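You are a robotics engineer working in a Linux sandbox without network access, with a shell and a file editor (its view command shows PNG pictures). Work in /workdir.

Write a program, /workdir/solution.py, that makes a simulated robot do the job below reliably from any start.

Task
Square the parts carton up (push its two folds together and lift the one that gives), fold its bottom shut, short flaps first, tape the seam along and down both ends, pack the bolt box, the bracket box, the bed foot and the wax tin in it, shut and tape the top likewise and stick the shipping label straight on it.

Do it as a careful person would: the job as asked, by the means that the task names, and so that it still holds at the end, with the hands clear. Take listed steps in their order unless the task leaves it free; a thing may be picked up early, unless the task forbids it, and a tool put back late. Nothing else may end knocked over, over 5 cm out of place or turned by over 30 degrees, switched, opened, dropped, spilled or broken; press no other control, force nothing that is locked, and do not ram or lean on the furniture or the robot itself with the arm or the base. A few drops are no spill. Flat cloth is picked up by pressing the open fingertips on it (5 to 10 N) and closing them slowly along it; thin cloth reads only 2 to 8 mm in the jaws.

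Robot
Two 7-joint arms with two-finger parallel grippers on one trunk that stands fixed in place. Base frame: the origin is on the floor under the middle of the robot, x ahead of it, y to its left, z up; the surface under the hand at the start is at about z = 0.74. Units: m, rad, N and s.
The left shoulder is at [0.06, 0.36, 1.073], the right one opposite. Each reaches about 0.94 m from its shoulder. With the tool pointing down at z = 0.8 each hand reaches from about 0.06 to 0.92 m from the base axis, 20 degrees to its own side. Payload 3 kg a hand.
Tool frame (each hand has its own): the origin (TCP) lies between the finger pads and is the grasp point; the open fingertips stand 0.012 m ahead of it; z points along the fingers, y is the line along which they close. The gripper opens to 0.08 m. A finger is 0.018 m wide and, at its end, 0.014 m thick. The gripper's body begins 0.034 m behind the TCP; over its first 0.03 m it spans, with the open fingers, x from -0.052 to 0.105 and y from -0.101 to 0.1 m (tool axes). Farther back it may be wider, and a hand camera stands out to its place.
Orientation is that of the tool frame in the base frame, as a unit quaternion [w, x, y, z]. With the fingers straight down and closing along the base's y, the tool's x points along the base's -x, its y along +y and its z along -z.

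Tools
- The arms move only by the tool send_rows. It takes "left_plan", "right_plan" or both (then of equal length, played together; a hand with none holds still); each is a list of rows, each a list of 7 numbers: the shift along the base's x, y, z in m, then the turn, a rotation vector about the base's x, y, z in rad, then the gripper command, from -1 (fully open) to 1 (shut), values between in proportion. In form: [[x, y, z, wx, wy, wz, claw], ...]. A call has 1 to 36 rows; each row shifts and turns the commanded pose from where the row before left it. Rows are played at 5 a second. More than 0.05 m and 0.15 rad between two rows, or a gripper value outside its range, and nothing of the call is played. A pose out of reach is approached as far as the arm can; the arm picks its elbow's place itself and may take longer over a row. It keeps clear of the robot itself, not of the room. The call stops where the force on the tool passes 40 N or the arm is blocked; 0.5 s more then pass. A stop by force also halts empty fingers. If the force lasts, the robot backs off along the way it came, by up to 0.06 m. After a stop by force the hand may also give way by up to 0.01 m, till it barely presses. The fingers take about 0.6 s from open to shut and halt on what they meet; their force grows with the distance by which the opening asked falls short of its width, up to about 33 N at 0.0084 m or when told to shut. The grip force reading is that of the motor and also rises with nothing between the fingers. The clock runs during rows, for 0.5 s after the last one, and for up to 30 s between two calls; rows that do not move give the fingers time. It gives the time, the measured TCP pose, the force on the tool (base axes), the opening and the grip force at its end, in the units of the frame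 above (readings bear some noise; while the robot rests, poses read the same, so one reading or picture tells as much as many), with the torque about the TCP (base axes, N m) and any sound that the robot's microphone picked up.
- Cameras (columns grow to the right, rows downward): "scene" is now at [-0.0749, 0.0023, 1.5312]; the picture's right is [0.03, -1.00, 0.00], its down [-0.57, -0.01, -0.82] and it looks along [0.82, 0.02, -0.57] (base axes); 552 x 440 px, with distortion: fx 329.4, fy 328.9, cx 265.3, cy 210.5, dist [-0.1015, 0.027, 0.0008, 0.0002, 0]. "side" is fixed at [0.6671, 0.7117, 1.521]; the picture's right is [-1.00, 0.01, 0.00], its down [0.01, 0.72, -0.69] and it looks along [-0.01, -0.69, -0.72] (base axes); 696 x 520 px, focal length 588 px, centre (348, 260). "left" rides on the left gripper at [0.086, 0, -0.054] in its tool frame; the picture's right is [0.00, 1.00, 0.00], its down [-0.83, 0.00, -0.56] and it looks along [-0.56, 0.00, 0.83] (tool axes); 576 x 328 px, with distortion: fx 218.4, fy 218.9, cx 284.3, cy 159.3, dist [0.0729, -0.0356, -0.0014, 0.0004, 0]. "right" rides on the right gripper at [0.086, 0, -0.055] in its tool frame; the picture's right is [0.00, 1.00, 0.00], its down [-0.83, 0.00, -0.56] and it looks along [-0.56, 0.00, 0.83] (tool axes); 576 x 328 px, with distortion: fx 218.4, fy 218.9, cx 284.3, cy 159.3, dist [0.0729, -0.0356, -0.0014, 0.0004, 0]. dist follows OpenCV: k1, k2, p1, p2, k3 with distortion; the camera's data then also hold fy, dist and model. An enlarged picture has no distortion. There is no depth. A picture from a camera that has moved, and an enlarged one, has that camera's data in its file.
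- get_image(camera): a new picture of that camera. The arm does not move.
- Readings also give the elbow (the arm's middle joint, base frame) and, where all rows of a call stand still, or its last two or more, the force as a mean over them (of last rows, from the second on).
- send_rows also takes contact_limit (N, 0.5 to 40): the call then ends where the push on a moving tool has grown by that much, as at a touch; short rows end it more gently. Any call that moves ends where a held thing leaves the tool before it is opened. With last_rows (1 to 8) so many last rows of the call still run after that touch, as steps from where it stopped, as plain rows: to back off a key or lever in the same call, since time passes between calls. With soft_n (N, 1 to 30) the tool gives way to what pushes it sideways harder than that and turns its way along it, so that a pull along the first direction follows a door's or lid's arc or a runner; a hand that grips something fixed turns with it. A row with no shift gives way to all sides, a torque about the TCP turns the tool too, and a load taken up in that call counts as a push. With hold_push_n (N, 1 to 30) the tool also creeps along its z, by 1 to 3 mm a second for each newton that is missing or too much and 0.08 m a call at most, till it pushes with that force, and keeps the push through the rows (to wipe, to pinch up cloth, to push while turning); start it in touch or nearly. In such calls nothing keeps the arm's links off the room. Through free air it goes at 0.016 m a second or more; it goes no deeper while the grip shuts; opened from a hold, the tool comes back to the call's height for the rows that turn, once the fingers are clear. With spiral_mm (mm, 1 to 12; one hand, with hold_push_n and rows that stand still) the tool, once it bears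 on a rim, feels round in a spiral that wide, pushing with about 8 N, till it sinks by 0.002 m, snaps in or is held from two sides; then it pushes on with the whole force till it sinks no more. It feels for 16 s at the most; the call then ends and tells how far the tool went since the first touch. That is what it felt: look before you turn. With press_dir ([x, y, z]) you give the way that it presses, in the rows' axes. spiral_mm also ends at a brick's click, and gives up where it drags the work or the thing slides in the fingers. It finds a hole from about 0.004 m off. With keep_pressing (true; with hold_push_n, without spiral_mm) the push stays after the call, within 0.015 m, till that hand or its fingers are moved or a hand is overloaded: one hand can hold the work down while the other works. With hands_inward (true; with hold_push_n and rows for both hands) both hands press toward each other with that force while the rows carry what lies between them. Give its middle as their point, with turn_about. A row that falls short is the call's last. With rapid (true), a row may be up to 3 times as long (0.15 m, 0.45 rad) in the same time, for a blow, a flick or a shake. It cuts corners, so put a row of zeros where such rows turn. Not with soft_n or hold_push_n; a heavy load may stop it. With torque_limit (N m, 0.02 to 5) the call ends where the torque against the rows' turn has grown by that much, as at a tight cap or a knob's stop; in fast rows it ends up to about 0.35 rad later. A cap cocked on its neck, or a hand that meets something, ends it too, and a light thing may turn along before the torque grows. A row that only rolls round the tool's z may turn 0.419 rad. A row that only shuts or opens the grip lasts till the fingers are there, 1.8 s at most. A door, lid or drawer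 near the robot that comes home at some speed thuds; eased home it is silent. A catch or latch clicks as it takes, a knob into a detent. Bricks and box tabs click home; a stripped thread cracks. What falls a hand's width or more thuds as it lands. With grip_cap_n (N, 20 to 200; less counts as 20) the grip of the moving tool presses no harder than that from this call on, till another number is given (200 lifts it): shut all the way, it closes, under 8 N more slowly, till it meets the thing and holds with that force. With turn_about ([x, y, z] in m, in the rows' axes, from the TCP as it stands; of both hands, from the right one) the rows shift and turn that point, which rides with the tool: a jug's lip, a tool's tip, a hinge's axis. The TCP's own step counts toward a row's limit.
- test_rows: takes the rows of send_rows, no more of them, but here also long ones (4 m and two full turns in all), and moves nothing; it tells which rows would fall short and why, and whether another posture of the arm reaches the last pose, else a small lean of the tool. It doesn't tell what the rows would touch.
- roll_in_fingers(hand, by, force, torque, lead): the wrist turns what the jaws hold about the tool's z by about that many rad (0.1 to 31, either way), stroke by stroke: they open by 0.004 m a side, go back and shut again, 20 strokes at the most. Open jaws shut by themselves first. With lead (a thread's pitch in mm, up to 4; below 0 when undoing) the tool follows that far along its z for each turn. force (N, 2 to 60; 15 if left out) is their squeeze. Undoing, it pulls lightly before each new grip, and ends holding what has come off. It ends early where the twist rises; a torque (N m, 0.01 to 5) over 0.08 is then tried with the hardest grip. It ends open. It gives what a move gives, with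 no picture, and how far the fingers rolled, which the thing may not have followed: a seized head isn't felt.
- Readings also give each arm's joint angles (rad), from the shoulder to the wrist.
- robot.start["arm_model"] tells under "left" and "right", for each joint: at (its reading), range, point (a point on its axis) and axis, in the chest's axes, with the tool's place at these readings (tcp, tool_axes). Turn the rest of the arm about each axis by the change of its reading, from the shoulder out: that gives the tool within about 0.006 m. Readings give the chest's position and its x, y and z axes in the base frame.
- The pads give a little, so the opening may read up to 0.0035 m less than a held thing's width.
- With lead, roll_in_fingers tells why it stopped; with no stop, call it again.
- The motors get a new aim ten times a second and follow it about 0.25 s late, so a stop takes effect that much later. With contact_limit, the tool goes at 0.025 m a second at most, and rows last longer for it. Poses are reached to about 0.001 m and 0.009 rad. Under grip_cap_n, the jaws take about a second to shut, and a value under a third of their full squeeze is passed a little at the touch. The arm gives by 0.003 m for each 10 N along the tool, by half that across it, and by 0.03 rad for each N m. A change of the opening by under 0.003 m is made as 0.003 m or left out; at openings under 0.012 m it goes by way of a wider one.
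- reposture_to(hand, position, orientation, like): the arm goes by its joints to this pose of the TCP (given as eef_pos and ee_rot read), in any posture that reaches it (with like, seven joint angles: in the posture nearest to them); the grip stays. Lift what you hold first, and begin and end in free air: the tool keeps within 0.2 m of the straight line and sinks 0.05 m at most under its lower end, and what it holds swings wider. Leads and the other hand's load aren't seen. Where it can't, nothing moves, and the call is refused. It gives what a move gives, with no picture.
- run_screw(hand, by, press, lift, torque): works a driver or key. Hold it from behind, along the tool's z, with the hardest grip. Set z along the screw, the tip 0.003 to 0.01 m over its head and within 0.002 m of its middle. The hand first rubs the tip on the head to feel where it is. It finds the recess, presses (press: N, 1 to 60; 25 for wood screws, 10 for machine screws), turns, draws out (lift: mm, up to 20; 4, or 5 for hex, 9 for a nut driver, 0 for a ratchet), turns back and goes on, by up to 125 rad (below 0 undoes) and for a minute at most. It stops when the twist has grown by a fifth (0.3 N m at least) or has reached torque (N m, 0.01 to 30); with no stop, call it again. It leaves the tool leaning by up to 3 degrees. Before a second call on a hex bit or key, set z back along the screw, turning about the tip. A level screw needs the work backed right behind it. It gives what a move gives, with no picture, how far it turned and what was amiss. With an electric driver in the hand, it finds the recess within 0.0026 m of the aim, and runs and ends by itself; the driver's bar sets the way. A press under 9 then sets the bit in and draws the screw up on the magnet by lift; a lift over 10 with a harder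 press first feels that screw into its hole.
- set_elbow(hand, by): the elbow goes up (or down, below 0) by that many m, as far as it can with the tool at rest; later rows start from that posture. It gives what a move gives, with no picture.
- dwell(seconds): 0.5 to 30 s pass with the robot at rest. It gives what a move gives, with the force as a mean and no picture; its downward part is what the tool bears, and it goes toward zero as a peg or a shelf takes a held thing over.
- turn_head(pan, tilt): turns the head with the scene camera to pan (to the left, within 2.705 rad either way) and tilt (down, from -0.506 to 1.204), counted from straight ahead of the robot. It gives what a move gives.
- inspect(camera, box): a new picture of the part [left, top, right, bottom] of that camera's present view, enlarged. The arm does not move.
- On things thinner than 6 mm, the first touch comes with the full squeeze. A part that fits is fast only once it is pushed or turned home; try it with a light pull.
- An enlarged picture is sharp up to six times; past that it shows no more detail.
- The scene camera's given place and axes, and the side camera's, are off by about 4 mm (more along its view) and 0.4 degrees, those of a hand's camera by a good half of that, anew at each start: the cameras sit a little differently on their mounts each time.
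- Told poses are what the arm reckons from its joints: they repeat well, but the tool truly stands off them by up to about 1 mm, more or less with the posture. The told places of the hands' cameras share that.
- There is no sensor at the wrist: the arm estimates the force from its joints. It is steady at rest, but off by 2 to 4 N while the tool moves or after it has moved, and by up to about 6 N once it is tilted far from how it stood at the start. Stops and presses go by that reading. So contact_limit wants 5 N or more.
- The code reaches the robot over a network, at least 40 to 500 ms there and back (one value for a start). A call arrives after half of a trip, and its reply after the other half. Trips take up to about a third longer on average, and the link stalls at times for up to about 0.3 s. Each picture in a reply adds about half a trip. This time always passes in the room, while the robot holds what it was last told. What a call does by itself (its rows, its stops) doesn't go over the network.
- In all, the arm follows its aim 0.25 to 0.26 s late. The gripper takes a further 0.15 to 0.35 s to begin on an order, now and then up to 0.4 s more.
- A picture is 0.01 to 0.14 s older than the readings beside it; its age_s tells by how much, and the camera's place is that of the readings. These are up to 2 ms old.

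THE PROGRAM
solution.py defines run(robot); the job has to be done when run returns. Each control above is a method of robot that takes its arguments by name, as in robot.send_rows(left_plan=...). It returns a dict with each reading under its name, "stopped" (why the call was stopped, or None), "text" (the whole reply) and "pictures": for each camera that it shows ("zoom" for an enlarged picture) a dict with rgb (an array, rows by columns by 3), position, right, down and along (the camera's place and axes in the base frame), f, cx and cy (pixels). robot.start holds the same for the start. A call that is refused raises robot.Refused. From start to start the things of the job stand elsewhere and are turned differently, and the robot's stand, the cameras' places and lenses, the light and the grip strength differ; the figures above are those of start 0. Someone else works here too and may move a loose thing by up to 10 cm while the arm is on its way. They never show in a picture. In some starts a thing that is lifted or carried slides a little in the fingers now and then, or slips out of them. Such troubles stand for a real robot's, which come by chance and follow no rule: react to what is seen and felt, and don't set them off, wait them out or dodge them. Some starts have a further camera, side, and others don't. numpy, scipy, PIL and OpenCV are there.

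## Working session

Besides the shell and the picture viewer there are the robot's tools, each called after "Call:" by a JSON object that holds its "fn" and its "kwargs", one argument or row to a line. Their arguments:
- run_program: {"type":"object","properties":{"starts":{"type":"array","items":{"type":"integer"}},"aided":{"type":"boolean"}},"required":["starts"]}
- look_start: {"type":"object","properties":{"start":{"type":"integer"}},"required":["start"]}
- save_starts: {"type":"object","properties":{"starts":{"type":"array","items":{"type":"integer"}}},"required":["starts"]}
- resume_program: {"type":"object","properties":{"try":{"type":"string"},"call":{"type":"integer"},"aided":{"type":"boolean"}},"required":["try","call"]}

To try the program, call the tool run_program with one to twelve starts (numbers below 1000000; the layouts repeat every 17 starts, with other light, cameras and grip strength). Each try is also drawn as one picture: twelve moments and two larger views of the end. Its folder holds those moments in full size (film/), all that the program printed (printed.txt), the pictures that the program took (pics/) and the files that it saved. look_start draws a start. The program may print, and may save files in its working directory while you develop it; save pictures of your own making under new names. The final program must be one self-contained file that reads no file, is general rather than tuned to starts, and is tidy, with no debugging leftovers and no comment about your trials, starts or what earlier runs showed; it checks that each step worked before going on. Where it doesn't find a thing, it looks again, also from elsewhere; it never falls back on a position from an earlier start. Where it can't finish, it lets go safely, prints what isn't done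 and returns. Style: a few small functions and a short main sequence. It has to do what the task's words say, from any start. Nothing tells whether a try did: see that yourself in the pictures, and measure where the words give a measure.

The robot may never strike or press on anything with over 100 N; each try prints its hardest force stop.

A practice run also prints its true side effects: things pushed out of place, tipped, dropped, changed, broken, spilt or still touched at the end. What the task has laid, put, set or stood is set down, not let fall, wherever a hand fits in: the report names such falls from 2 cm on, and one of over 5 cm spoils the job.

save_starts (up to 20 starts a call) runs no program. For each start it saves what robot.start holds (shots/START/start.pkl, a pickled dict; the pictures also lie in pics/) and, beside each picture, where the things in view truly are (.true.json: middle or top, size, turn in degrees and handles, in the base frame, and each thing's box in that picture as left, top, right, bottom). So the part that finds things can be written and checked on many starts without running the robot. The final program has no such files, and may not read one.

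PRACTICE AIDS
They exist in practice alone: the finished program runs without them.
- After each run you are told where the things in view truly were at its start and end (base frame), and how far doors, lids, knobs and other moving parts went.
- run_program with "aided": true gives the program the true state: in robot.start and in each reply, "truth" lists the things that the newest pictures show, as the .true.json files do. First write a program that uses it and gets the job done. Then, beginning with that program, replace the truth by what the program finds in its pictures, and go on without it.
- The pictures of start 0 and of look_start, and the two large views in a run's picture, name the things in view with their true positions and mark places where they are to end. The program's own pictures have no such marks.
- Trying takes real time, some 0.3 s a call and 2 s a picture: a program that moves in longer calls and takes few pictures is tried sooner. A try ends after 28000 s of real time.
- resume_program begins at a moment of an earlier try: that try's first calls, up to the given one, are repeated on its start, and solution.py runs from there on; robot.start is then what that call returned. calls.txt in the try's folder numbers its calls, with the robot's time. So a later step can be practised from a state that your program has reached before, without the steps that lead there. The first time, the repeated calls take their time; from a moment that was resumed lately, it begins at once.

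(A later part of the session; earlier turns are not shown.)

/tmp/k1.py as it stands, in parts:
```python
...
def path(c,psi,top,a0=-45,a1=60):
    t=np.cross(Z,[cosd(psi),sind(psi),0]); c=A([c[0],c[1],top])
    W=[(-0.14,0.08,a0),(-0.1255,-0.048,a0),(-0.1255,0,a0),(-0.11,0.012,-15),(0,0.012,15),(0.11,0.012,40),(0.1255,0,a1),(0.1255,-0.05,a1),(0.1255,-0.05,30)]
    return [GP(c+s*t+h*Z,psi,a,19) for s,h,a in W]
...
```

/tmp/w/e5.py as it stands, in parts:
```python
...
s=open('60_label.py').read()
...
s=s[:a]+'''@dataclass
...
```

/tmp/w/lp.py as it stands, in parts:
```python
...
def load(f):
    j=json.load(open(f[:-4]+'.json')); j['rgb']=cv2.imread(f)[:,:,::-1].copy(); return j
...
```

View /tmp/m.png

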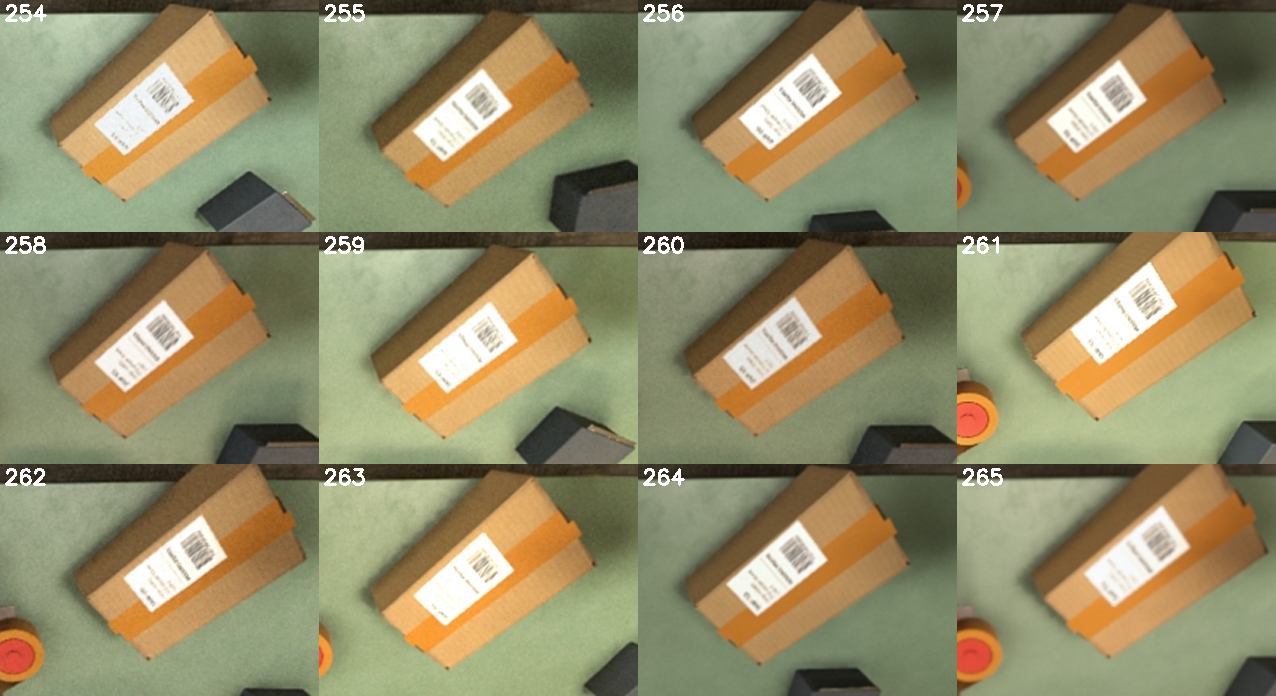

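View /tmp/n.png

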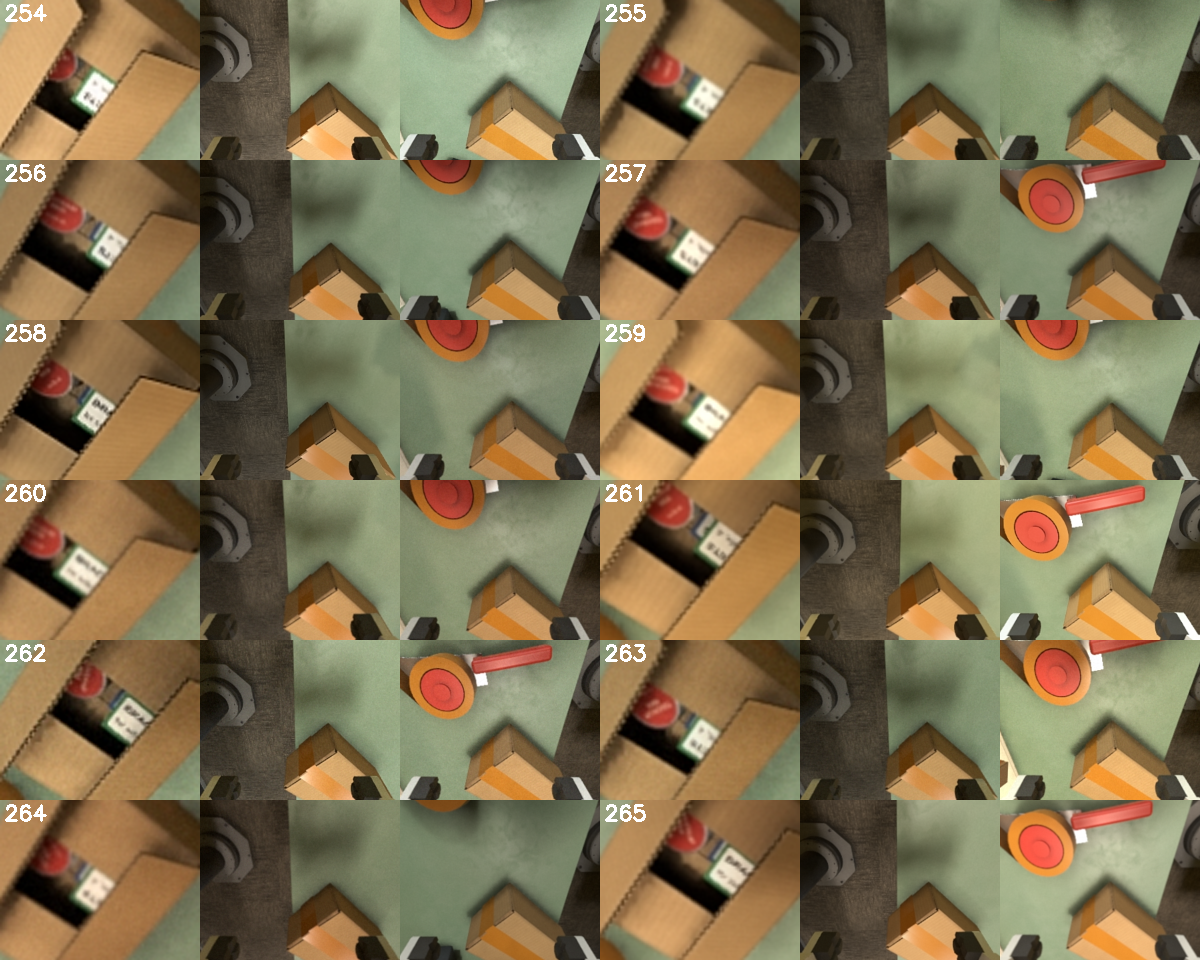

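View /workdir/runs/080_start254/film.png

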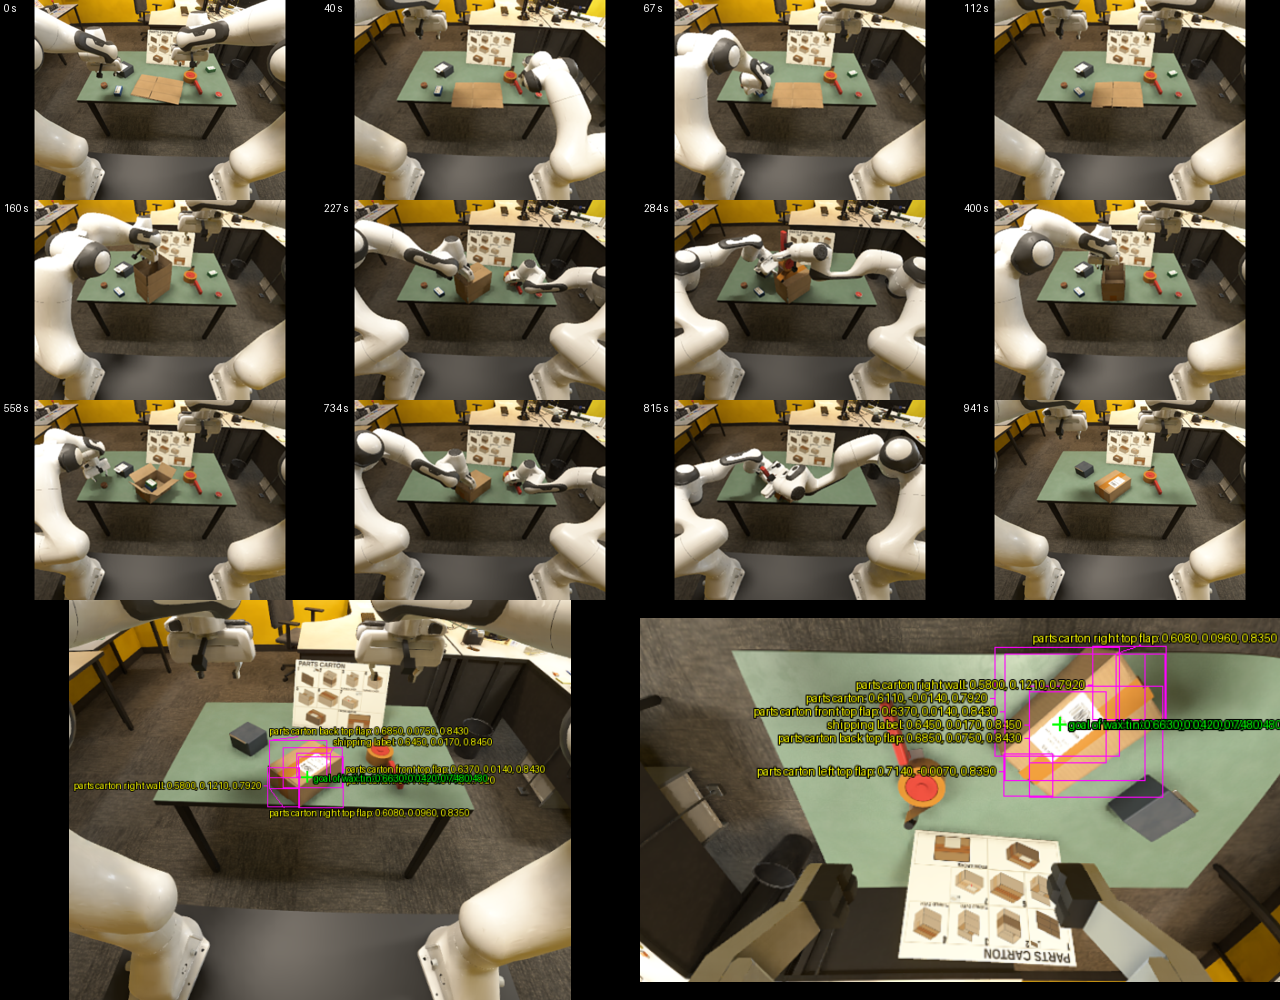

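View /workdir/runs/080_start258/film.png

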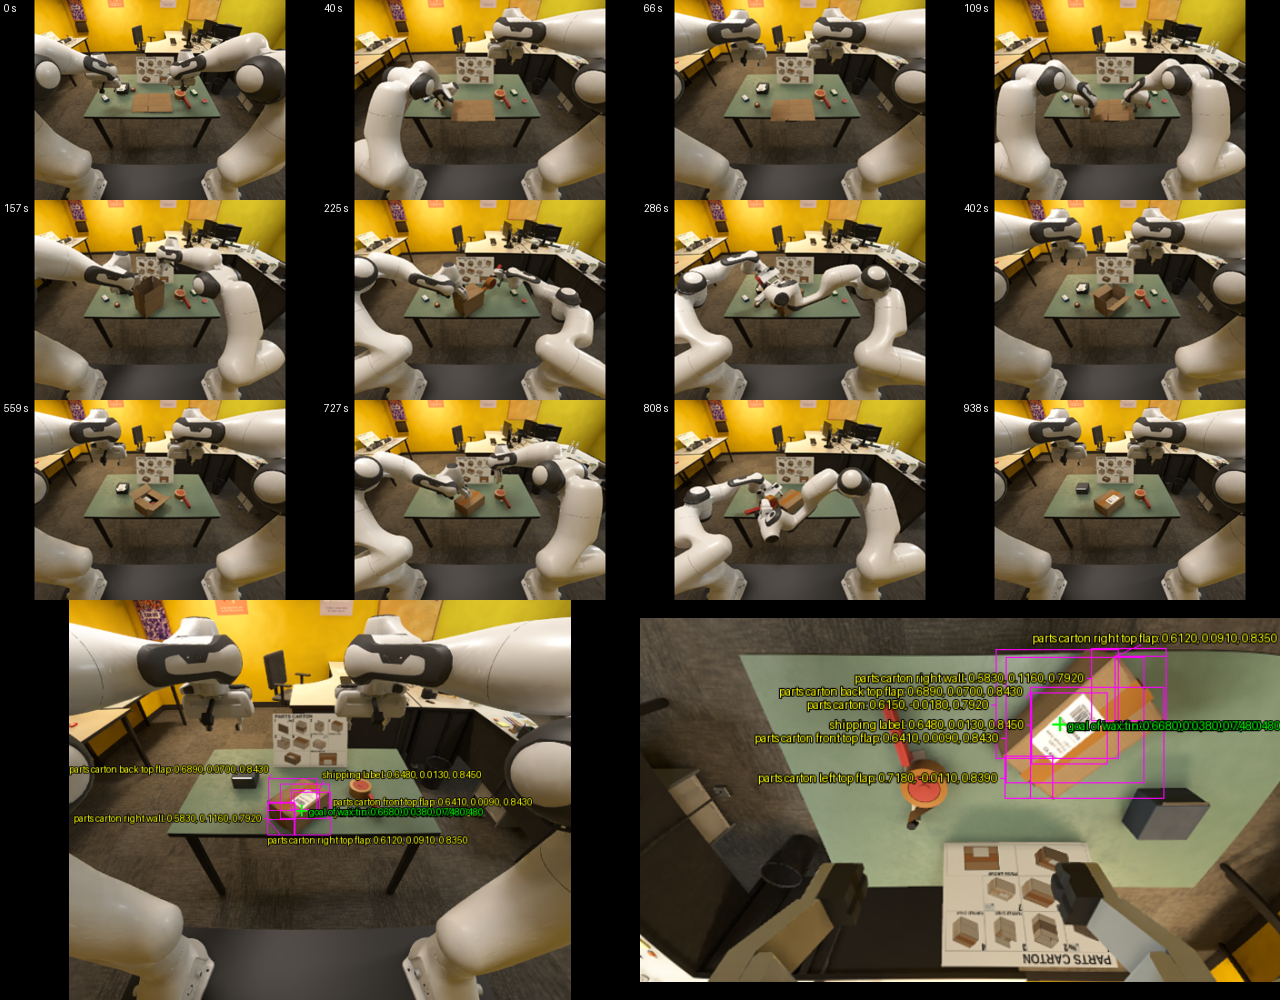

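```bash
cd /workdir && ls runs/080_start254 runs/080_start254/film; cat /tmp/w/sheet.py; for s in 254 258 255; do echo == $s; awk '{printf "%s:%s:%s ", $1,$2,substr($4,1,4)} END{print ""}' runs/080_start$s/calls.txt | fold -w 4000 | tail -c 2600; done
```

```text
runs/080_start254:
calls.txt
film
film.png
pics
printed.txt
solution.py

runs/080_start254/film:
00_0s.png
01_40s.png
02_67s.png
03_112s.png
04_160s.png
05_227s.png
06_284s.png
07_400s.png
08_558s.png
09_734s.png
10_815s.png
11_941s.png
import sys,glob,cv2,numpy as np
T=[]
for a in sys.argv[2:]:
    r,n=a.split(':')
    for k in n.split(','):
        f=glob.glob(f'/workdir/runs/{r}/pics/{int(k):03d}_*.png')[0]
        im=cv2.resize(cv2.imread(f),(432,246),interpolation=cv2.INTER_AREA); cv2.putText(im,r[-3:]+':'+k,(5,20),0,0.6,(0,255,255),2); T.append(im)
c=int(sys.argv[1])
while len(T)%c: T.append(0*T[0])
cv2.imwrite('/tmp/a.png',np.vstack([np.hstack(T[i:i+c]) for i in range(0,len(T),c)]))
== 254
t_ 238:558.2:send 239:558.6:get_ 240:560.8:send 241:562.9:send 242:563.2:get_ 243:564.7:send 244:569.3:send 245:571.6:send 246:574.9:send 247:577.0:send 248:579.2:send 249:583.1:send 250:583.4:get_ 251:584.0:get_ 252:590.2:send 253:590.5:get_ 254:592.6:send 255:594.7:send 256:595.0:get_ 257:596.7:send 258:601.3:send 259:603.6:send 260:606.9:send 261:608.9:send 262:611.0:send 263:615.0:send 264:615.4:get_ 265:615.9:get_ 266:621.8:send 267:627.2:send 268:630.1:dwel 269:631.9:send 270:635.3:send 271:635.6:get_ 272:636.2:get_ 273:642.9:send 274:647.9:send 275:650.8:dwel 276:652.7:send 277:658.1:send 278:658.5
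:get_ 279:659.0:get_ 280:663.9:repo 281:665.1:send 282:667.0:send 283:668.3:send 284:669.3:send 285:674.1:repo 286:675.8:send 287:676.1:get_ 288:678.6:send 289:681.0:send 290:682.7:dwel 291:683.0:get_ 292:685.5:send 293:687.2:send 294:689.1:send 295:690.8:send 296:692.6:send 297:694.9:send 298:696.8:send 299:703.0:send 300:707.1:repo 301:710.9:repo 302:711.2:get_ 303:711.8:get_ 304:716.4:repo 305:717.7:send 306:719.5:send 307:720.8:send 308:721.9:send 309:726.8:repo 310:728.4:send 311:728.7:get_ 312:731.2:send 313:733.6:send 314:735.3:dwel 315:735.7:get_ 316:742.2:send 317:743.9:dwel 318:744.2:get_ 319:745.9:set_ 320:749.5:send 321:751.1:dwel 322:751.5:get_ 323:753.4:send 324:754.5:send 325:755.5:send 326:758.0:send 327:760.6:send 328:762.8:set_ 329:765.3:send 330:767.0:set_ 331:769.6:send 332:771.2:set_ 333:772.9:dwel 334:773.2:get_ 335:774.7:send 336:775.8:send 337:778.2:send 338:783.9:send 339:785.5:set_ 340:787.1:send 341:788.2:send 342:791.7:send 343:799.8:send 344:801.2:send 345:802.4:send 346:803.5:send 347:804.6:send 348:807.0:send 349:810.1:send 350:811.6:send 351:814.6:send 352:816.5:send 353:818.1:dwel 354:818.5:get_ 355:821.9:send 356:824.1:set_ 357:827.0:send 358:828.6:dwel 359:829.0:get_ 360:835.3:send 361:837.4:send 362:839.4:send 363:841.9:send 364:848.1:send 365:852.2:repo 366:856.0:repo 367:856.4:get_ 368:856.9:get_ 369:862.0:send 370:862.3:get_ 371:862.9:get_ 372:866.8:send 373:867.1:get_ 374:867.7:get_ 375:872.4:repo 376:873.9:send 377:874.3:get_ 378:876.4:send 379:879.0:send 380:883.1:send 381:883.5:get_ 382:889.3:send 383:893.4:send 384:895.2:send 385:896.7:send 386:897.8:send 387:899.5:send 388:900.9:send 389:902.0:send 390:904.5:send 391:907.6:send 392:909.0:send 393:911.1:send 394:912.4:send 395:913.9:send 396:914.9:send 397:916.6:send 398:918.0:send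 399:919.1:send 400:920.6:send 401:922.1:send 402:923.1:send 403:925.4:send 404:926.9:send 405:928.0:send 406:929.4:send 407:935.1:send 408:939.3:repo 409:939.7:get_ 410:940.2:get_ 
== 258
po 257:588.0:send 258:589.7:send 259:590.9:send 260:591.8:send 261:596.5:repo 262:598.0:send 263:598.2:get_ 264:600.5:send 265:602.9:send 266:604.4:dwel 267:604.6:get_ 268:610.9:send 269:612.4:dwel 270:612.6:get_ 271:614.1:set_ 272:617.3:send 273:618.9:dwel 274:619.1:get_ 275:620.8:send 276:621.7:send 277:622.6:send 278:
624.9:send 279:627.5:send 280:629.5:set_ 281:632.0:send 282:633.5:set_ 283:636.1:send 284:637.5:set_ 285:639.0:dwel 286:639.3:get_ 287:640.6:send 288:642.7:send 289:648.2:send 290:649.7:set_ 291:651.2:send 292:652.1:send 293:655.4:send 294:663.4:send 295:664.7:send 296:665.7:send 297:666.6:send 298:667.5:send 299:669.8:send 300:672.9:send 301:674.2:send 302:676.9:send 303:678.6:send 304:680.1:dwel 305:680.4:get_ 306:683.7:send 307:685.6:set_ 308:688.3:send 309:689.9:dwel 310:690.1:get_ 311:696.1:send 312:698.0:send 313:700.0:send 314:702.3:send 315:708.4:send 316:712.6:repo 317:716.2:repo 318:716.4:get_ 319:716.8:get_ 320:721.7:send 321:721.9:get_ 322:722.3:get_ 323:725.5:repo 324:726.8:send 325:728.6:send 326:729.7:send 327:730.6:send 328:734.2:repo 329:735.6:send 330:735.8:get_ 331:738.6:send 332:741.0:send 333:742.5:dwel 334:742.9:get_ 335:749.3:send 336:750.8:dwel 337:751.0:get_ 338:752.5:set_ 339:755.7:send 340:757.2:dwel 341:757.5:get_ 342:759.9:send 343:760.9:send 344:761.8:send 345:764.1:send 346:766.7:send 347:768.6:set_ 348:771.0:send 349:772.6:set_ 350:775.3:send 351:776.8:set_ 352:778.3:dwel 353:778.6:get_ 354:779.8:send 355:780.8:send 356:782.9:send 357:788.5:send 358:789.9:set_ 359:791.5:send 360:792.4:send 361:795.7:send 362:803.7:send 363:805.1:send 364:806.0:send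 365:807.0:send 366:808.0:send 367:810.4:send 368:813.3:send 369:814.7:send 370:817.4:send 371:819.1:send 372:820.7:dwel 373:821.0:get_ 374:824.2:send 375:826.2:set_ 376:829.8:send 377:831.3:dwel 378:831.6:get_ 379:837.4:send 380:839.6:send 381:841.5:send 382:844.6:send 383:850.7:send 384:854.7:repo 385:858.3:repo 386:858.5:get_ 387:858.8:get_ 388:863.9:send 389:864.1:get_ 390:864.5:get_ 391:868.2:send 392:868.4:get_ 393:868.8:get_ 394:873.6:repo 395:875.0:send 396:875.2:get_ 397:877.3:send 398:879.4:send 399:883.3:send 400:883.6:get_ 401:889.1:send 402:893.0:send 403:894.8:send 404:896.1:send 405:897.2:send 406:898.5:send 407:899.9:send 408:900.9:send 409:903.6:send 410:906.6:send 411:908.6:send 412:910.6:send 413:911.8:send 414:913.2:send 415:914.1:send 416:915.8:send 417:917.1:send 418:918.1:send 419:919.4:send 420:920.7:send 421:921.6:send 422:923.8:send 423:925.1:send 424:926.0:send 425:927.4:send 426:932.9:send 427:936.9:repo 428:937.1:get_ 429:937.5:get_ 
== 255
t_ 194:384.5:send 195:389.6:send 196:391.6:send 197:394.8:send 198:396.6:send 199:398.7:send 200:404.9:send 201:404.9:get_ 202:405.0:get_ 203:412.9:send 204:413.0:get_ 205:414.6:send 206:416.4:send 207:416.4:get_ 208:417.5:send 209:421.6:send 210:423.6:send 211:426.6:send 212:428.3:send 213:430.1:send 214:433.0:send 215:433.1:get_ 216:433.2:get_ 217:442.1:send 218:442.1:get_ 219:443.8:send 220:445.7:send 221:445.8:get_ 222:446.8:send 223:454.2:send 224:456.2:send 225:459.1:send 226:460.7:send 227:462.7:send 228:465.4:send 229:465.5:get_ 230:465.6:get_ 231:472.4:send 232:472.4:get_ 233:474.1:send 234:475.9:send 235:475.9:get_ 236:477.0:send 237:481.1:send 238:483.1:send 239:486.1:send 240:487.8:send 241:489.6:send 242:492.6:send 243:492.6:get_ 244:492.7:get_ 245:497.9:send 246:503.1:send 247:505.6:dwel 248:507.2:send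 249:510.3:send 250:510.3:get_ 251:510.4:get_ 252:516.8:send 253:521.6:send 254:524.2:dwel 255:525.7:send 256:530.9:send 257:531.0:get_ 258:531.0:get_ 259:536.0:repo 260:537.1:send 261:538.7:send 262:539.6:send 263:540.4:send 264:545.9:repo 265:547.0:send 266:547.1:get_ 267:549.0:send 268:551.7:send 269:553.0:dwel 270:553.1:get_ 271:559.1:send 272:560.5:dwel 273:560.5:get_ 274:561.8:set_ 275:564.8:send 276:566.2:dwel 277:566.2:get_ 278:567.9:send
 279:568.6:send 280:569.4:send 281:571.6:send 282:574.7:send 283:576.4:set_ 284:578.6:send 285:580.0:set_ 286:582.5:send 287:583.7:set_ 288:585.1:dwel 289:585.1:get_ 290:586.2:send 291:586.9:send 292:588.9:send 293:594.8:send 294:596.1:set_ 295:597.4:send 296:598.2:send 297:601.4:send 298:609.3:send 299:610.4:send 300:611.3:send 301:612.1:send 302:612.9:send 303:613.6:send 304:615.8:send 305:618.5:send 306:619.7:send 307:622.2:send 308:624.5:send 309:625.9:dwel 310:625.9:get_ 311:629.7:send 312:631.6:set_ 313:634.2:send 314:635.5:dwel 315:635.6:get_ 316:641.2:send 317:643.0:send 318:644.9:send 319:647.1:send 320:653.0:send 321:656.8:repo 322:660.2:repo 323:660.3:get_ 324:660.4:get_ 325:665.2:send 326:665.3:get_ 327:665.4:get_ 328:668.8:send 329:668.9:get_ 330:669.0:get_ 331:673.6:repo 332:674.9:send 333:675.0:get_ 334:676.6:send 335:679.0:send 336:682.8:send 337:682.8:get_ 338:688.4:send 339:692.1:send 340:693.7:send 341:694.9:send 342:695.6:send 343:697.0:send 344:698.2:send 345:698.9:send 346:700.7:send 347:703.5:send 348:704.8:send 349:706.5:send 350:707.5:send 351:708.6:send 352:709.4:send 353:710.8:send 354:711.9:send 355:712.7:send 356:713.9:send 357:715.0:send 358:715.8:send 359:717.8:send 360:718.9:send 361:719.7:send 362:720.9:send 363:726.2:send 364:730.0:repo 365:730.0:get_ 366:730.1:get_ 
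```

```bash
cd /workdir && sed -n 1480,1787p solution.py
```

```text
    def survey(self, needed):
        """Notes where the loose things are, and returns those that it does not see.

        Those that are `needed` are looked at from further sides if they are missing or seem to have fallen over.
        """
        unsure = self.loose
        for scene in self.scenes():
            missing = [thing for thing in unsure if not self.find(thing, scene)]
            unsure = [thing for thing in unsure if thing in needed
                      and (thing in missing or self.lies[thing.name] is not thing and len(scene.views) < 6)]
            if not unsure:
                break
        return missing

    def locate(self, *things):
        for thing in self.survey(things):
            if thing in things:
                raise Failed(f"cannot find the {thing.name}")

    def confirm(self, hand, thing):
        """A close look from the hand that is about to take the thing."""
        place = self.places[thing.name]
        seen = Scene(self.rig.pictures([hand])).thing_near(self.lies[thing.name], place)
        if not seen or not seen.near(place, 0.018, 15):
            raise Snag(f"the {thing.name} is no longer there")
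        self.astray.add(thing.name)
        return seen

    def obstacles(self, but=None, among=None):
        return [(self.places[thing.name], self.lies[thing.name].parts) for thing in among or self.loose
                if thing.name in self.places and thing is not but]

    def beside_gun(self):
        """The least y at which the standing carton is out of the gun's way."""
        return (self.gun_rest or self.places[GUN.name]).y + 0.245

    def spot(self):
        """The carton opened on the work spot: out of the gun's way, but no farther from the right shoulder."""
        aside = max(self.beside_gun() - SPOT.y, 0)
        return Carton(SPOT.x - 0.5 * aside, SPOT.y + aside, SPOT.yaw, UPRIGHT, *OPENED)

    def flat_spot(self):
        return Place(0.615, np.clip(self.beside_gun() + 0.035, -0.055, 0.11), 90)


def shift_carton(job, goal):
    job.contents = None
    (drag_carton if abs(job.carton.long_flaps) > 20 else shift_by_flap)(job.rig, job.carton, goal)


def make_room(job, place):
    """Shifts the standing carton as far from `place` as the hands and the other things allow."""
    carton, body = job.carton, [Part(2 * HALF_L, 2 * HALF_W, WALL)]
    points = np.vstack([outline(*obstacle) for obstacle in job.obstacles()])
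    goals = [replace(carton, x=x, y=y, yaw=SPOT.yaw)
             for x, y in product((0.645, 0.68, 0.715), np.arange(job.beside_gun(), 0.3, 0.03))]
    goals = [goal for goal in goals if goal.distance(carton) > 0.05
             and all(play(hand, on_long_flap(goal, side, 0, 0)) > 0.02 for hand, side in SIDE.items())
             and distances(points, [(carton.toward(goal, share), body) for share in (0.33, 0.67, 1)]).min() > 0.008]
    job.room_made += 1
    if not goals or job.room_made > 5:
        raise Failed("a thing that is needed stays out of sight or reach")
    shift_carton(job, max(goals, key=place.distance))


def move_item(job, item, grasp, way):
    rig, lie, clear = job.rig, job.lies[item.name], 0.88 if isinstance(job.carton, Lying) else 0.97
    rig.travel(clear, **{grasp.hand: shifted(grasp.pick, 0.035 * Z - 0.03 * grasp.pick.R[:, 2], OPEN)})
    seen = job.confirm(grasp.hand, item)
    grasp = grasp._replace(pick=carried(grasp.pick, job.places.pop(item.name), seen))
    grip_item(rig, lie, seen, grasp.hand, grasp.pick)
    carry(rig, grasp, way, clear)
    if lie is item:
        job.astray.remove(item.name)


def free_places(job, start, obstacles):
    """Clear places on the table; first those that are roomy, near `start` and not across the carton from it."""
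    points = np.array(list(product(np.arange(0.62, 0.87, 0.04), np.arange(-0.5, 0.51, 0.04), [TABLE])))
    clearance = np.minimum(distances(points, [*obstacles, as_obstacle(job.spot())]),
                           job.scene.inside_table(points) + 0.02)
    ways = np.linspace(start.point(), points, 8)
    across = np.min([distances(way, [as_obstacle(job.carton)]) for way in ways], axis=0) < 0.01
    cost = 0.15 * np.linalg.norm(points - start.point(), axis=1) - np.minimum(clearance, 0.11) + 0.03 * across
    return [Place(*points[k, :2]) for k in np.argsort(cost) if clearance[k] > 0.075]


def make_ready(job, item, room):
    """Returns True if the item can be packed at the work spot with this much room; else tips, fetches or drags it."""
    lie, place, others = job.lies[item.name], job.places[item.name], job.obstacles(but=item)
    obstacles, nearer = [*others, as_obstacle(job.carton)], replace(place, x=place.x - 0.05)
    if on_edge(lie):
        tip_over(job.rig, lie, place, obstacles)
    elif plan_packing(item, place, job.spot(), others).room >= room:
        return True
    elif grasp := plan_fetching(item, place, job.spot(), obstacles, free_places(job, place, obstacles)):
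        move_item(job, item, grasp, [0.04 * Z])
    elif place.x > 0.88 and distances(outline(nearer, lie.parts), obstacles).min() > 0.005:
        drag(job.rig, lie, place, nearer, obstacles)
    else:
        raise Cramped(place)


def restore_gun(job):
    """Makes the next move that brings a fallen gun back to where and how it lay."""
    lie, gun = job.lies[GUN.name], job.places[GUN.name]
    obstacles = [*job.obstacles(but=GUN), as_obstacle(job.carton, 0.015)]
    if on_edge(lie):
        with suppress(Cramped):
            return tip_over(job.rig, lie, gun, obstacles)
    room, pick, flip = plan_hanging(lie, gun, obstacles)
    if room < 0.002 or on_edge(lie):
        return drag(job.rig, lie, gun, within_reach(lie, gun, obstacles), obstacles)
    job.rig.travel(1.05, right=shifted(pick, 0.035 * Z - 0.03 * pick.R[:, 2], OPEN))
    hang_and_lay(job.rig, carried(pick, gun, job.confirm("right", GUN)), job.gun_rest, flip)


def gun_in_place(job):
    """Whether the gun lies as it did or, if it is still to be used, near enough to that to be taken as it is."""
    gun = job.places[GUN.name]
    handy = (not job.scene.tape_along(job.carton)
             and room_at("right", on_gun(gun), [*job.obstacles(but=GUN), as_obstacle(job.carton)]) > 0.01)
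    return job.lies[GUN.name] is GUN and gun.near(job.gun_rest or gun, 0.09 if handy else 0.035, 20, period=360)


def is_taped(job):
    carton = job.see_carton(TAPED)
    if not job.scene.tape_along(carton):
        return False
    job.rig.travel(**{hand: facing_end(carton, side) for hand, side in SIDE.items()})
    return Scene(job.rig.pictures(BOTH)).tape_down_ends(carton)


# Each step looks first. It returns True if it sees its work done, and otherwise does the next part of it.

def lay_out(job):
    """Brings the flat carton to where both hands get at its folds."""
    flat = job.see_carton(FLAT).flat()
    job.locate(*(thing for thing in job.loose if thing.name not in job.places))
    if flat.near(job.flat_spot(), 0.02, 6):
        return True
    job.rig.travel(**{hand: on_flat(flat, side, 0.12, OPEN) for hand, side in SIDE.items()})
    seen = Scene(job.rig.pictures(BOTH)).carton([FLAT])
    if not seen or not seen.flat().near(flat, 0.02, 10):
        raise Snag("the carton is no longer there")
    slide_flat(job.rig, flat, job.flat_spot())


def gather(job):
    """While the carton is still flat, fetches the items that it would later bar the way to."""
    job.see_carton(FLAT)
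    job.locate(*ITEMS)
    for item in sorted(ITEMS, key=lambda item: -job.places[item.name].x):
        with suppress(Cramped):
            if not make_ready(job, item, 0.005):
                return False
    return True


def square(job):
    lying = job.see_carton(FLAT, TUBE)
    if lying.opening > 75:
        return True
    if not lying.flat().near(job.flat_spot(), 0.04, 12):
        lay_out(job)
    else:
        break_open(job.rig, lying.flat())
        square_up(job.rig, job.see_carton(FLAT).flat())


def stand(job):
    carton = job.see_carton(FLAT, TUBE, RAISED)
    if isinstance(carton, Carton):
        return True
    if square(job):
        stand_up(job.rig, carton, job.spot())


def shut(job):
    carton = job.see_carton(RAISED, SHORT_IN, FOLDED, OPENED, OPENED_SHORT_IN)
    if carton.long_flaps > 20:
        return True
    if not carton.near(job.spot(), 0.015, 6):
        shift_carton(job, job.spot())
    elif carton.short_flaps < 30:
        fold_short_flaps(job.rig, carton)
    else:
        fold_long_flaps(job.rig, carton)


def tape(job):
    rig, carton = job.rig, job.see_carton(FOLDED, TAPED)
    if GUN in job.survey([GUN]):
        raise Cramped(carton)
    if not gun_in_place(job):
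        return restore_gun(job)
    if not carton.near(job.spot(), 0.028, 9):
        return drag_carton(rig, carton, job.spot())
    if is_taped(job):
        return True
    hold_shut(rig, carton)
    reach_gun(rig, job.places[GUN.name])
    gun = job.confirm("right", GUN)
    job.gun_rest = job.gun_rest or gun
    hold = grip_gun(rig, gun)
    try:
        lay_tape(rig, carton, lift_gun(rig, gun, hold))
    finally:
        rig.back_off(["left"])
        put_gun_back(rig, carton, job.gun_rest, hold)


def turn(job):
    carton = job.see_carton(TAPED)
    if np.median(job.scene.seam(carton)) < 0.28:
        job.rim = UPRIGHT
        return True
    turn_over(job.rig, carton, job.spot())


def spread(job):
    carton = job.see_carton(RAISED, HALF_OPENED, OPENED)
    if not carton.near(job.spot(), 0.015, 6):
        shift_carton(job, job.spot())
    elif carton.long_flaps > SPREAD + 20:
        spread_long_flaps(job.rig, carton)
    elif carton.short_flaps > -22:
        spread_short_flaps(job.rig, carton)
    else:
        return True


def pack(job, item):
    carton = job.see_carton(OPENED)
    contents = job.scene.contents(carton)
    filled = job.contents is not None and (np.abs(contents - job.contents).max(axis=3) > 0.15).mean() > 0.05
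    missing = item in job.survey([] if filled and item.name not in job.astray else [item])
    if missing and filled:
        job.loose.remove(item)
        job.contents = None
        return True
    job.contents = contents
    if missing:
        raise Cramped(carton)
    grasp = plan_packing(item, job.places[item.name], carton, job.obstacles(but=item))
    if grasp.room > 0.002 and not on_edge(job.lies[item.name]):
        move_item(job, item, grasp, way_into(carton, item))
    elif make_ready(job, item, 0.012 if carton.near(job.spot(), 0.015, 6) else 0.005):
        shift_carton(job, job.spot())


def label(job):
    rig, carton = job.rig, job.see_carton(TAPED)
    stuck = job.scene.thing_near(STUCK_LABEL, Place(*carton.point(0, LABEL_ACROSS)[:2], carton.yaw))
    if not stuck:
        job.locate(FEEDER)
        reach_label(rig, job.places[FEEDER.name])
        take_label(rig, job.places[FEEDER.name], next(job.label_reaches))
        stick_label(rig, carton)
    elif not stuck.near(carton, 0.08, 8):
        raise Failed("the label sits askew")
    elif job.label_rubbed:
        return True
    rub_label(rig, carton)
    job.label_rubbed = True


STEPS = [("lay the flat carton out", lay_out), ("bring the parts within reach", gather),
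         ("square the carton up", square), ("stand it on end", stand),
         ("fold its bottom shut", shut), ("tape the bottom", tape),
         ("turn the carton over", turn), ("open its top", spread),
         *((f"pack the {item.name}", partial(pack, item=item)) for item in ITEMS),
         ("fold the top shut", shut), ("tape the top", tape), ("stick the label on", label)]


def attempt(job, step):
    try:
        return step(job)
    except Cramped as cramped:
        return make_room(job, *cramped.args)


def complete(job, step):
    """Repeats the step till it sees its work done, backing off after each snag."""
    snags = []
    for _ in range(30):
        try:
            if attempt(job, step):
                return
        except (Snag, job.rig.robot.Refused) as snag:
            snags.append(snag)
            job.rig.back_off()
            if len(snags) > 9:
                break
    raise Failed(snags[-1] if snags else "it does not come out right")


def run(robot):
    job = Job(robot)
    for number, (_, step) in enumerate(STEPS):
        try:
            complete(job, step)
        except Failed as reason:
            with suppress(Snag, robot.Refused):
                job.rig.home()
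            print(f"Stopped: {reason}. Not done:", "; ".join(name for name, _ in STEPS[number:]))
            return
    print("The carton is packed, taped and labelled.")
```

```bash
cd /workdir && for s in 254 258; do echo == $s; python3 - <<EOF
import glob,json,os
P=sorted(glob.glob('runs/080_start$s/pics/*.png'))
print(len(P))
out=[]
for f in P:
    j=json.load(open(f[:-4]+'.json'))
    out.append('%s(%.2f,%.2f,%.2f)'%(os.path.basename(f)[:5],*j['position']))
print(' '.join(out))
print(list(j.keys()))
EOF
done; grep -n -A42 "^def lay_tape" solution.py; grep -n -B2 -A25 "def play_rows\|def send" solution.py | head -80
```

```text
== 254
96
000_l(0.47,0.32,1.04) 000_r(0.50,-0.16,1.10) 000_s(-0.08,0.00,1.51) 000_s(-0.09,-0.93,1.56) 002_l(0.49,0.26,1.26) 003_r(0.49,-0.18,1.27) 006_l(0.59,0.14,0.91) 007_r(0.53,-0.11,0.91) 014_l(0.49,0.26,1.26) 015_r(0.49,-0.18,1.27) 018_r(0.85,-0.36,0.83) 021_r(0.87,-0.36,0.77) 032_l(0.49,0.26,1.26) 033_r(0.49,-0.18,1.26) 036_l(0.54,0.31,0.88) 039_l(0.54,0.31,0.81) 050_l(0.49,0.26,1.26) 051_r(0.49,-0.18,1.26) 062_l(0.49,0.26,1.26) 063_r(0.49,-0.18,1.26) 070_l(0.49,0.26,1.26) 071_r(0.49,-0.18,1.26) 086_l(0.49,0.26,1.26) 087_r(0.49,-0.18,1.26) 098_l(0.49,0.26,1.26) 099_r(0.49,-0.18,1.26) 107_l(0.50,0.26,1.26) 108_r(0.49,-0.18,1.26) 116_l(0.50,0.26,1.26) 117_r(0.49,-0.18,1.26) 126_r(0.76,-0.29,0.92) 131_r(0.79,-0.28,0.85) 135_r(0.73,-0.32,0.93) 138_r(0.77,-0.21,0.91) 151_r(0.69,-0.12,1.05) 175_r(0.48,0.11,0.99) 181_r(0.72,-0.32,0.92) 190_l(0.49,0.26,1.26) 191_r(0.49,-0.18,1.27) 194_l(0.56,0.36,1.12) 195_r(0.71,-0.28,1.12) 197_l(0.49,0.26,1.26) 198_r(0.49,-0.18,1.27) 208_l(0.50,0.26,1.26) 209_r(0.49,-0.18,1.27) 218_l(0.50,0.26,1.26) 219_r(0.49,-0.18,1.27) 226_l(0.49,0.26,1.26) 227_r(0.49,-0.18,1.27) 234_l(0.50,0.26,1.26) 235_r(0.49,-0.18,1.27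) 237_l(0.61,0.29,0.92) 240_l(0.60,0.28,0.86) 249_l(0.49,0.26,1.26) 250_r(0.49,-0.18,1.27) 252_r(0.82,-0.38,0.87) 256_r(0.82,-0.38,0.80) 264_l(0.49,0.26,1.26) 265_r(0.50,-0.18,1.27) 268_r(0.81,-0.38,0.87) 271_r(0.82,-0.38,0.80) 279_l(0.49,0.26,1.26) 280_r(0.49,-0.18,1.26) 283_l(0.66,0.41,0.92) 286_l(0.64,0.40,0.86) 294_l(0.50,0.26,1.26) 295_r(0.49,-0.18,1.26) 298_r(0.57,-0.50,0.90) 301_r(0.57,-0.50,0.83) 309_l(0.49,0.26,1.26) 310_r(0.49,-0.18,1.26) 317_l(0.49,0.26,1.26) 318_r(0.49,-0.18,1.26) 325_l(0.50,0.26,1.26) 326_r(0.49,-0.18,1.26) 334_r(0.76,-0.29,0.92) 338_r(0.79,-0.28,0.85) 350_l(0.49,0.26,1.26) 351_r(0.50,-0.18,1.27) 359_r(0.76,-0.29,0.92) 364_r(0.79,-0.28,0.85) 367_r(0.72,-0.31,0.93) 371_r(0.81,-0.20,0.84) 384_r(0.71,-0.12,0.98) 405_r(0.48,0.09,0.91) 410_r(0.72,-0.32,0.93) 418_l(0.49,0.26,1.26) 419_r(0.49,-0.18,1.27) 422_l(0.56,0.35,1.05) 423_r(0.73,-0.27,1.05) 425_l(0.49,0.26,1.26) 426_r(0.49,-0.18,1.27) 429_l(0.80,0.46,0.87) 433_l(0.80,0.46,0.97) 462_l(0.49,0.26,1.26) 463_r(0.49,-0.18,1.27)
['position', 'right', 'down', 'along', 'f', 'cx', 'cy', 'fy', 'dist', 'model', 'age_s']
== 258
97
000_l(0.50,0.34,1.04) 000_r(0.51,-0.19,1.06) 000_s(-0.08,-0.00,1.52) 000_s(0.97,-0.68,1.60) 002_l(0.49,0.26,1.26) 003_r(0.49,-0.18,1.26) 006_l(0.59,0.15,0.91) 007_r(0.59,-0.11,0.91) 013_l(0.49,0.26,1.26) 014_r(0.49,-0.18,1.27) 018_l(0.86,0.24,0.92) 021_l(0.88,0.26,0.87) 032_l(0.49,0.26,1.26) 033_r(0.49,-0.18,1.27) 041_l(0.49,0.26,1.26) 042_r(0.49,-0.18,1.27) 054_l(0.49,0.26,1.26) 055_r(0.49,-0.18,1.27) 062_l(0.49,0.26,1.26) 063_r(0.49,-0.18,1.26) 078_l(0.49,0.26,1.26) 079_r(0.50,-0.18,1.26) 090_l(0.49,0.26,1.26) 091_r(0.50,-0.18,1.26) 099_l(0.50,0.26,1.26) 100_r(0.50,-0.18,1.26) 108_l(0.49,0.26,1.26) 109_r(0.49,-0.18,1.26) 118_r(0.76,-0.29,0.92) 123_r(0.79,-0.28,0.85) 126_r(0.72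,-0.32,0.93) 130_r(0.77,-0.21,0.91) 142_r(0.69,-0.12,1.06) 164_r(0.48,0.12,0.99) 169_r(0.72,-0.32,0.93) 179_l(0.49,0.26,1.26) 180_r(0.49,-0.18,1.26) 182_l(0.57,0.37,1.12) 183_r(0.72,-0.27,1.12) 185_l(0.49,0.26,1.26) 186_r(0.49,-0.18,1.27) 197_l(0.50,0.26,1.26) 198_r(0.49,-0.18,1.27) 207_l(0.50,0.26,1.26) 208_r(0.49,-0.18,1.26) 215_l(0.50,0.26,1.26) 216_r(0.49,-0.18,1.27) 222_l(0.50,0.26,1.26) 223_r(0.49,-0.18,1.26) 226_l(0.79,0.50,0.91) 229_l(0.80,0.52,0.85) 238_l(0.49,0.26,1.26) 239_r(0.49,-0.18,1.26) 241_r(0.75,-0.44,0.88) 244_r(0.75,-0.43,0.82) 253_l(0.49,0.26,1.26) 254_r(0.49,-0.18,1.27) 256_l(0.63,0.31,0.92) 259_l(0.62,0.30,0.86) 268_l(0.49,0.26,1.26) 269_r(0.49,-0.18,1.27) 271_r(0.67,-0.53,0.90) 274_r(0.67,-0.53,0.84) 283_l(0.49,0.26,1.26) 284_r(0.49,-0.18,1.26) 291_l(0.49,0.26,1.26) 292_r(0.49,-0.18,1.26) 298_l(0.50,0.26,1.26) 299_r(0.49,-0.18,1.26) 308_r(0.77,-0.29,0.92) 312_r(0.79,-0.29,0.85) 315_r(0.73,-0.32,0.93) 319_r(0.80,-0.21,0.84) 332_r(0.71,-0.12,0.98) 352_r(0.48,0.09,0.92) 357_r(0.72,-0.32,0.93) 366_l(0.49,0.26,1.26) 367_r(0.49,-0.18,1.27) 369_l(0.56,0.35,1.05) 370_r(0.73,-0.27,1.05) 379_r(0.77,-0.29,0.92) 383_r(0.79,-0.28,0.85) 386_r(0.72,-0.32,0.93) 390_r(0.81,-0.20,0.84) 403_r(0.72,-0.12,0.98) 424_r(0.49,0.09,0.91) 429_r(0.72,-0.32,0.93) 438_l(0.49,0.26,1.26) 439_r(0.49,-0.18,1.26) 441_l(0.56,0.35,1.05) 442_r(0.73,-0.27,1.05) 444_l(0.49,0.26,1.26) 445_r(0.49,-0.18,1.27) 448_l(0.73,0.41,0.87) 452_l(0.75,0.41,0.97) 481_l(0.49,0.26,1.26) 482_r(0.49,-0.18,1.27)
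['position', 'right', 'down', 'along', 'f', 'cx', 'cy', 'fy', 'dist', 'model', 'age_s']
974:def lay_tape(rig, carton, hold):
975-    """Runs a strip up the far end, along the seam and down the near end, and cuts it.
976-
977-    The left hand holds the flaps shut ahead of the roller, then steadies the carton from the side.
978-    The right elbow is kept out to the side, so that the wrist never has to bend backward.
979-    """
980-    def roller(along, height, tilt, across=0.0):
981-        return roller_at(carton, hold, along, carton.rim + height, tilt, across)
982-
983-    def feel_end(side, guess, height, tilt):
984-        """Presses the roller on an end wall; returns where along the carton that wall lies."""
985-        start = guess + side * (ROLLER + 0.004)
986-        depth = press_roller(rig, roller(start, height, tilt), 0.004, -side * spin(Z, carton.yaw) @ X)
987-        return start - side * (depth + pressed)
988-
989-    def on_rim(height, outward=0.0, lean=60):
990-        return at(carton.point(-0.06, HALF_W - 0.018 + outward, carton.rim + height),
991-                  tool(carton.yaw + 105, lean), (-0.009, 0, 0.012), gap=0.05)
992-
993-    length, pressed, down, elbow = 2 * HALF_L + CARD, ROLLER - 0.007, -0.058, carton.rim + 0.2
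994-    rig.lower_elbow("right", elbow)
995-    rig.move(right=roller(length / 2 + 0.04, down, -50), speed=0.02, turn=0.1)
996-    hold = firm_hold(rig, hold)
997-    far = feel_end(1, length / 2, down, -50)
998-    rig.move(right=roller(far + pressed, -0.002, -50), speed=0.007)
999-    for step in (far + 0.006, 0.011, -34), (far + 0.001, 0.017, -19), (far - 0.01, 0.017, -3):
1000-        rig.move(right=roller(*step), speed=0.007, turn=0.1)
1001-        rig.lower_elbow("right", elbow)
1002-    hold = firm_hold(rig, hold)
1003-    top = ROLLER - press_roller(rig, roller(far - 0.01, ROLLER, -3), 0.0055, -Z)
1004-    rig.move(right=roller(0.04, top, -3), speed=0.01)
1005-
1006-    rig.move(left=[on_both_flaps(carton, 0.04), on_both_flaps(carton, 0.05, 0.13),
1007-                   on_rim(0.04, 0.05, 40), on_rim(0.02)])
1008-    rig.lower_elbow("left", carton.rim + 0.25)
1009-    rig.press("left", on_rim(0.003), 0.01)
1010-    near = far - length
1011-    rig.move(right=roller(near + 0.004, top, -3), speed=0.012)
1012-    rig.move(right=[roller(near - 0.012, ROLLER, -3), roller(near - 0.02, ROLLER, 15), roller(near - 0.02, -0.005, 70)],
1013-             speed=0.007)
1014-    wall = feel_end(-1, near, -0.005, 70) - pressed
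1015-    rig.move(right=roller(wall, down, 70), speed=0.007)
1016-    rig.move(right=[roller(wall, down, 45), roller(wall - 0.002, down, 25)], turn=0.08)
```

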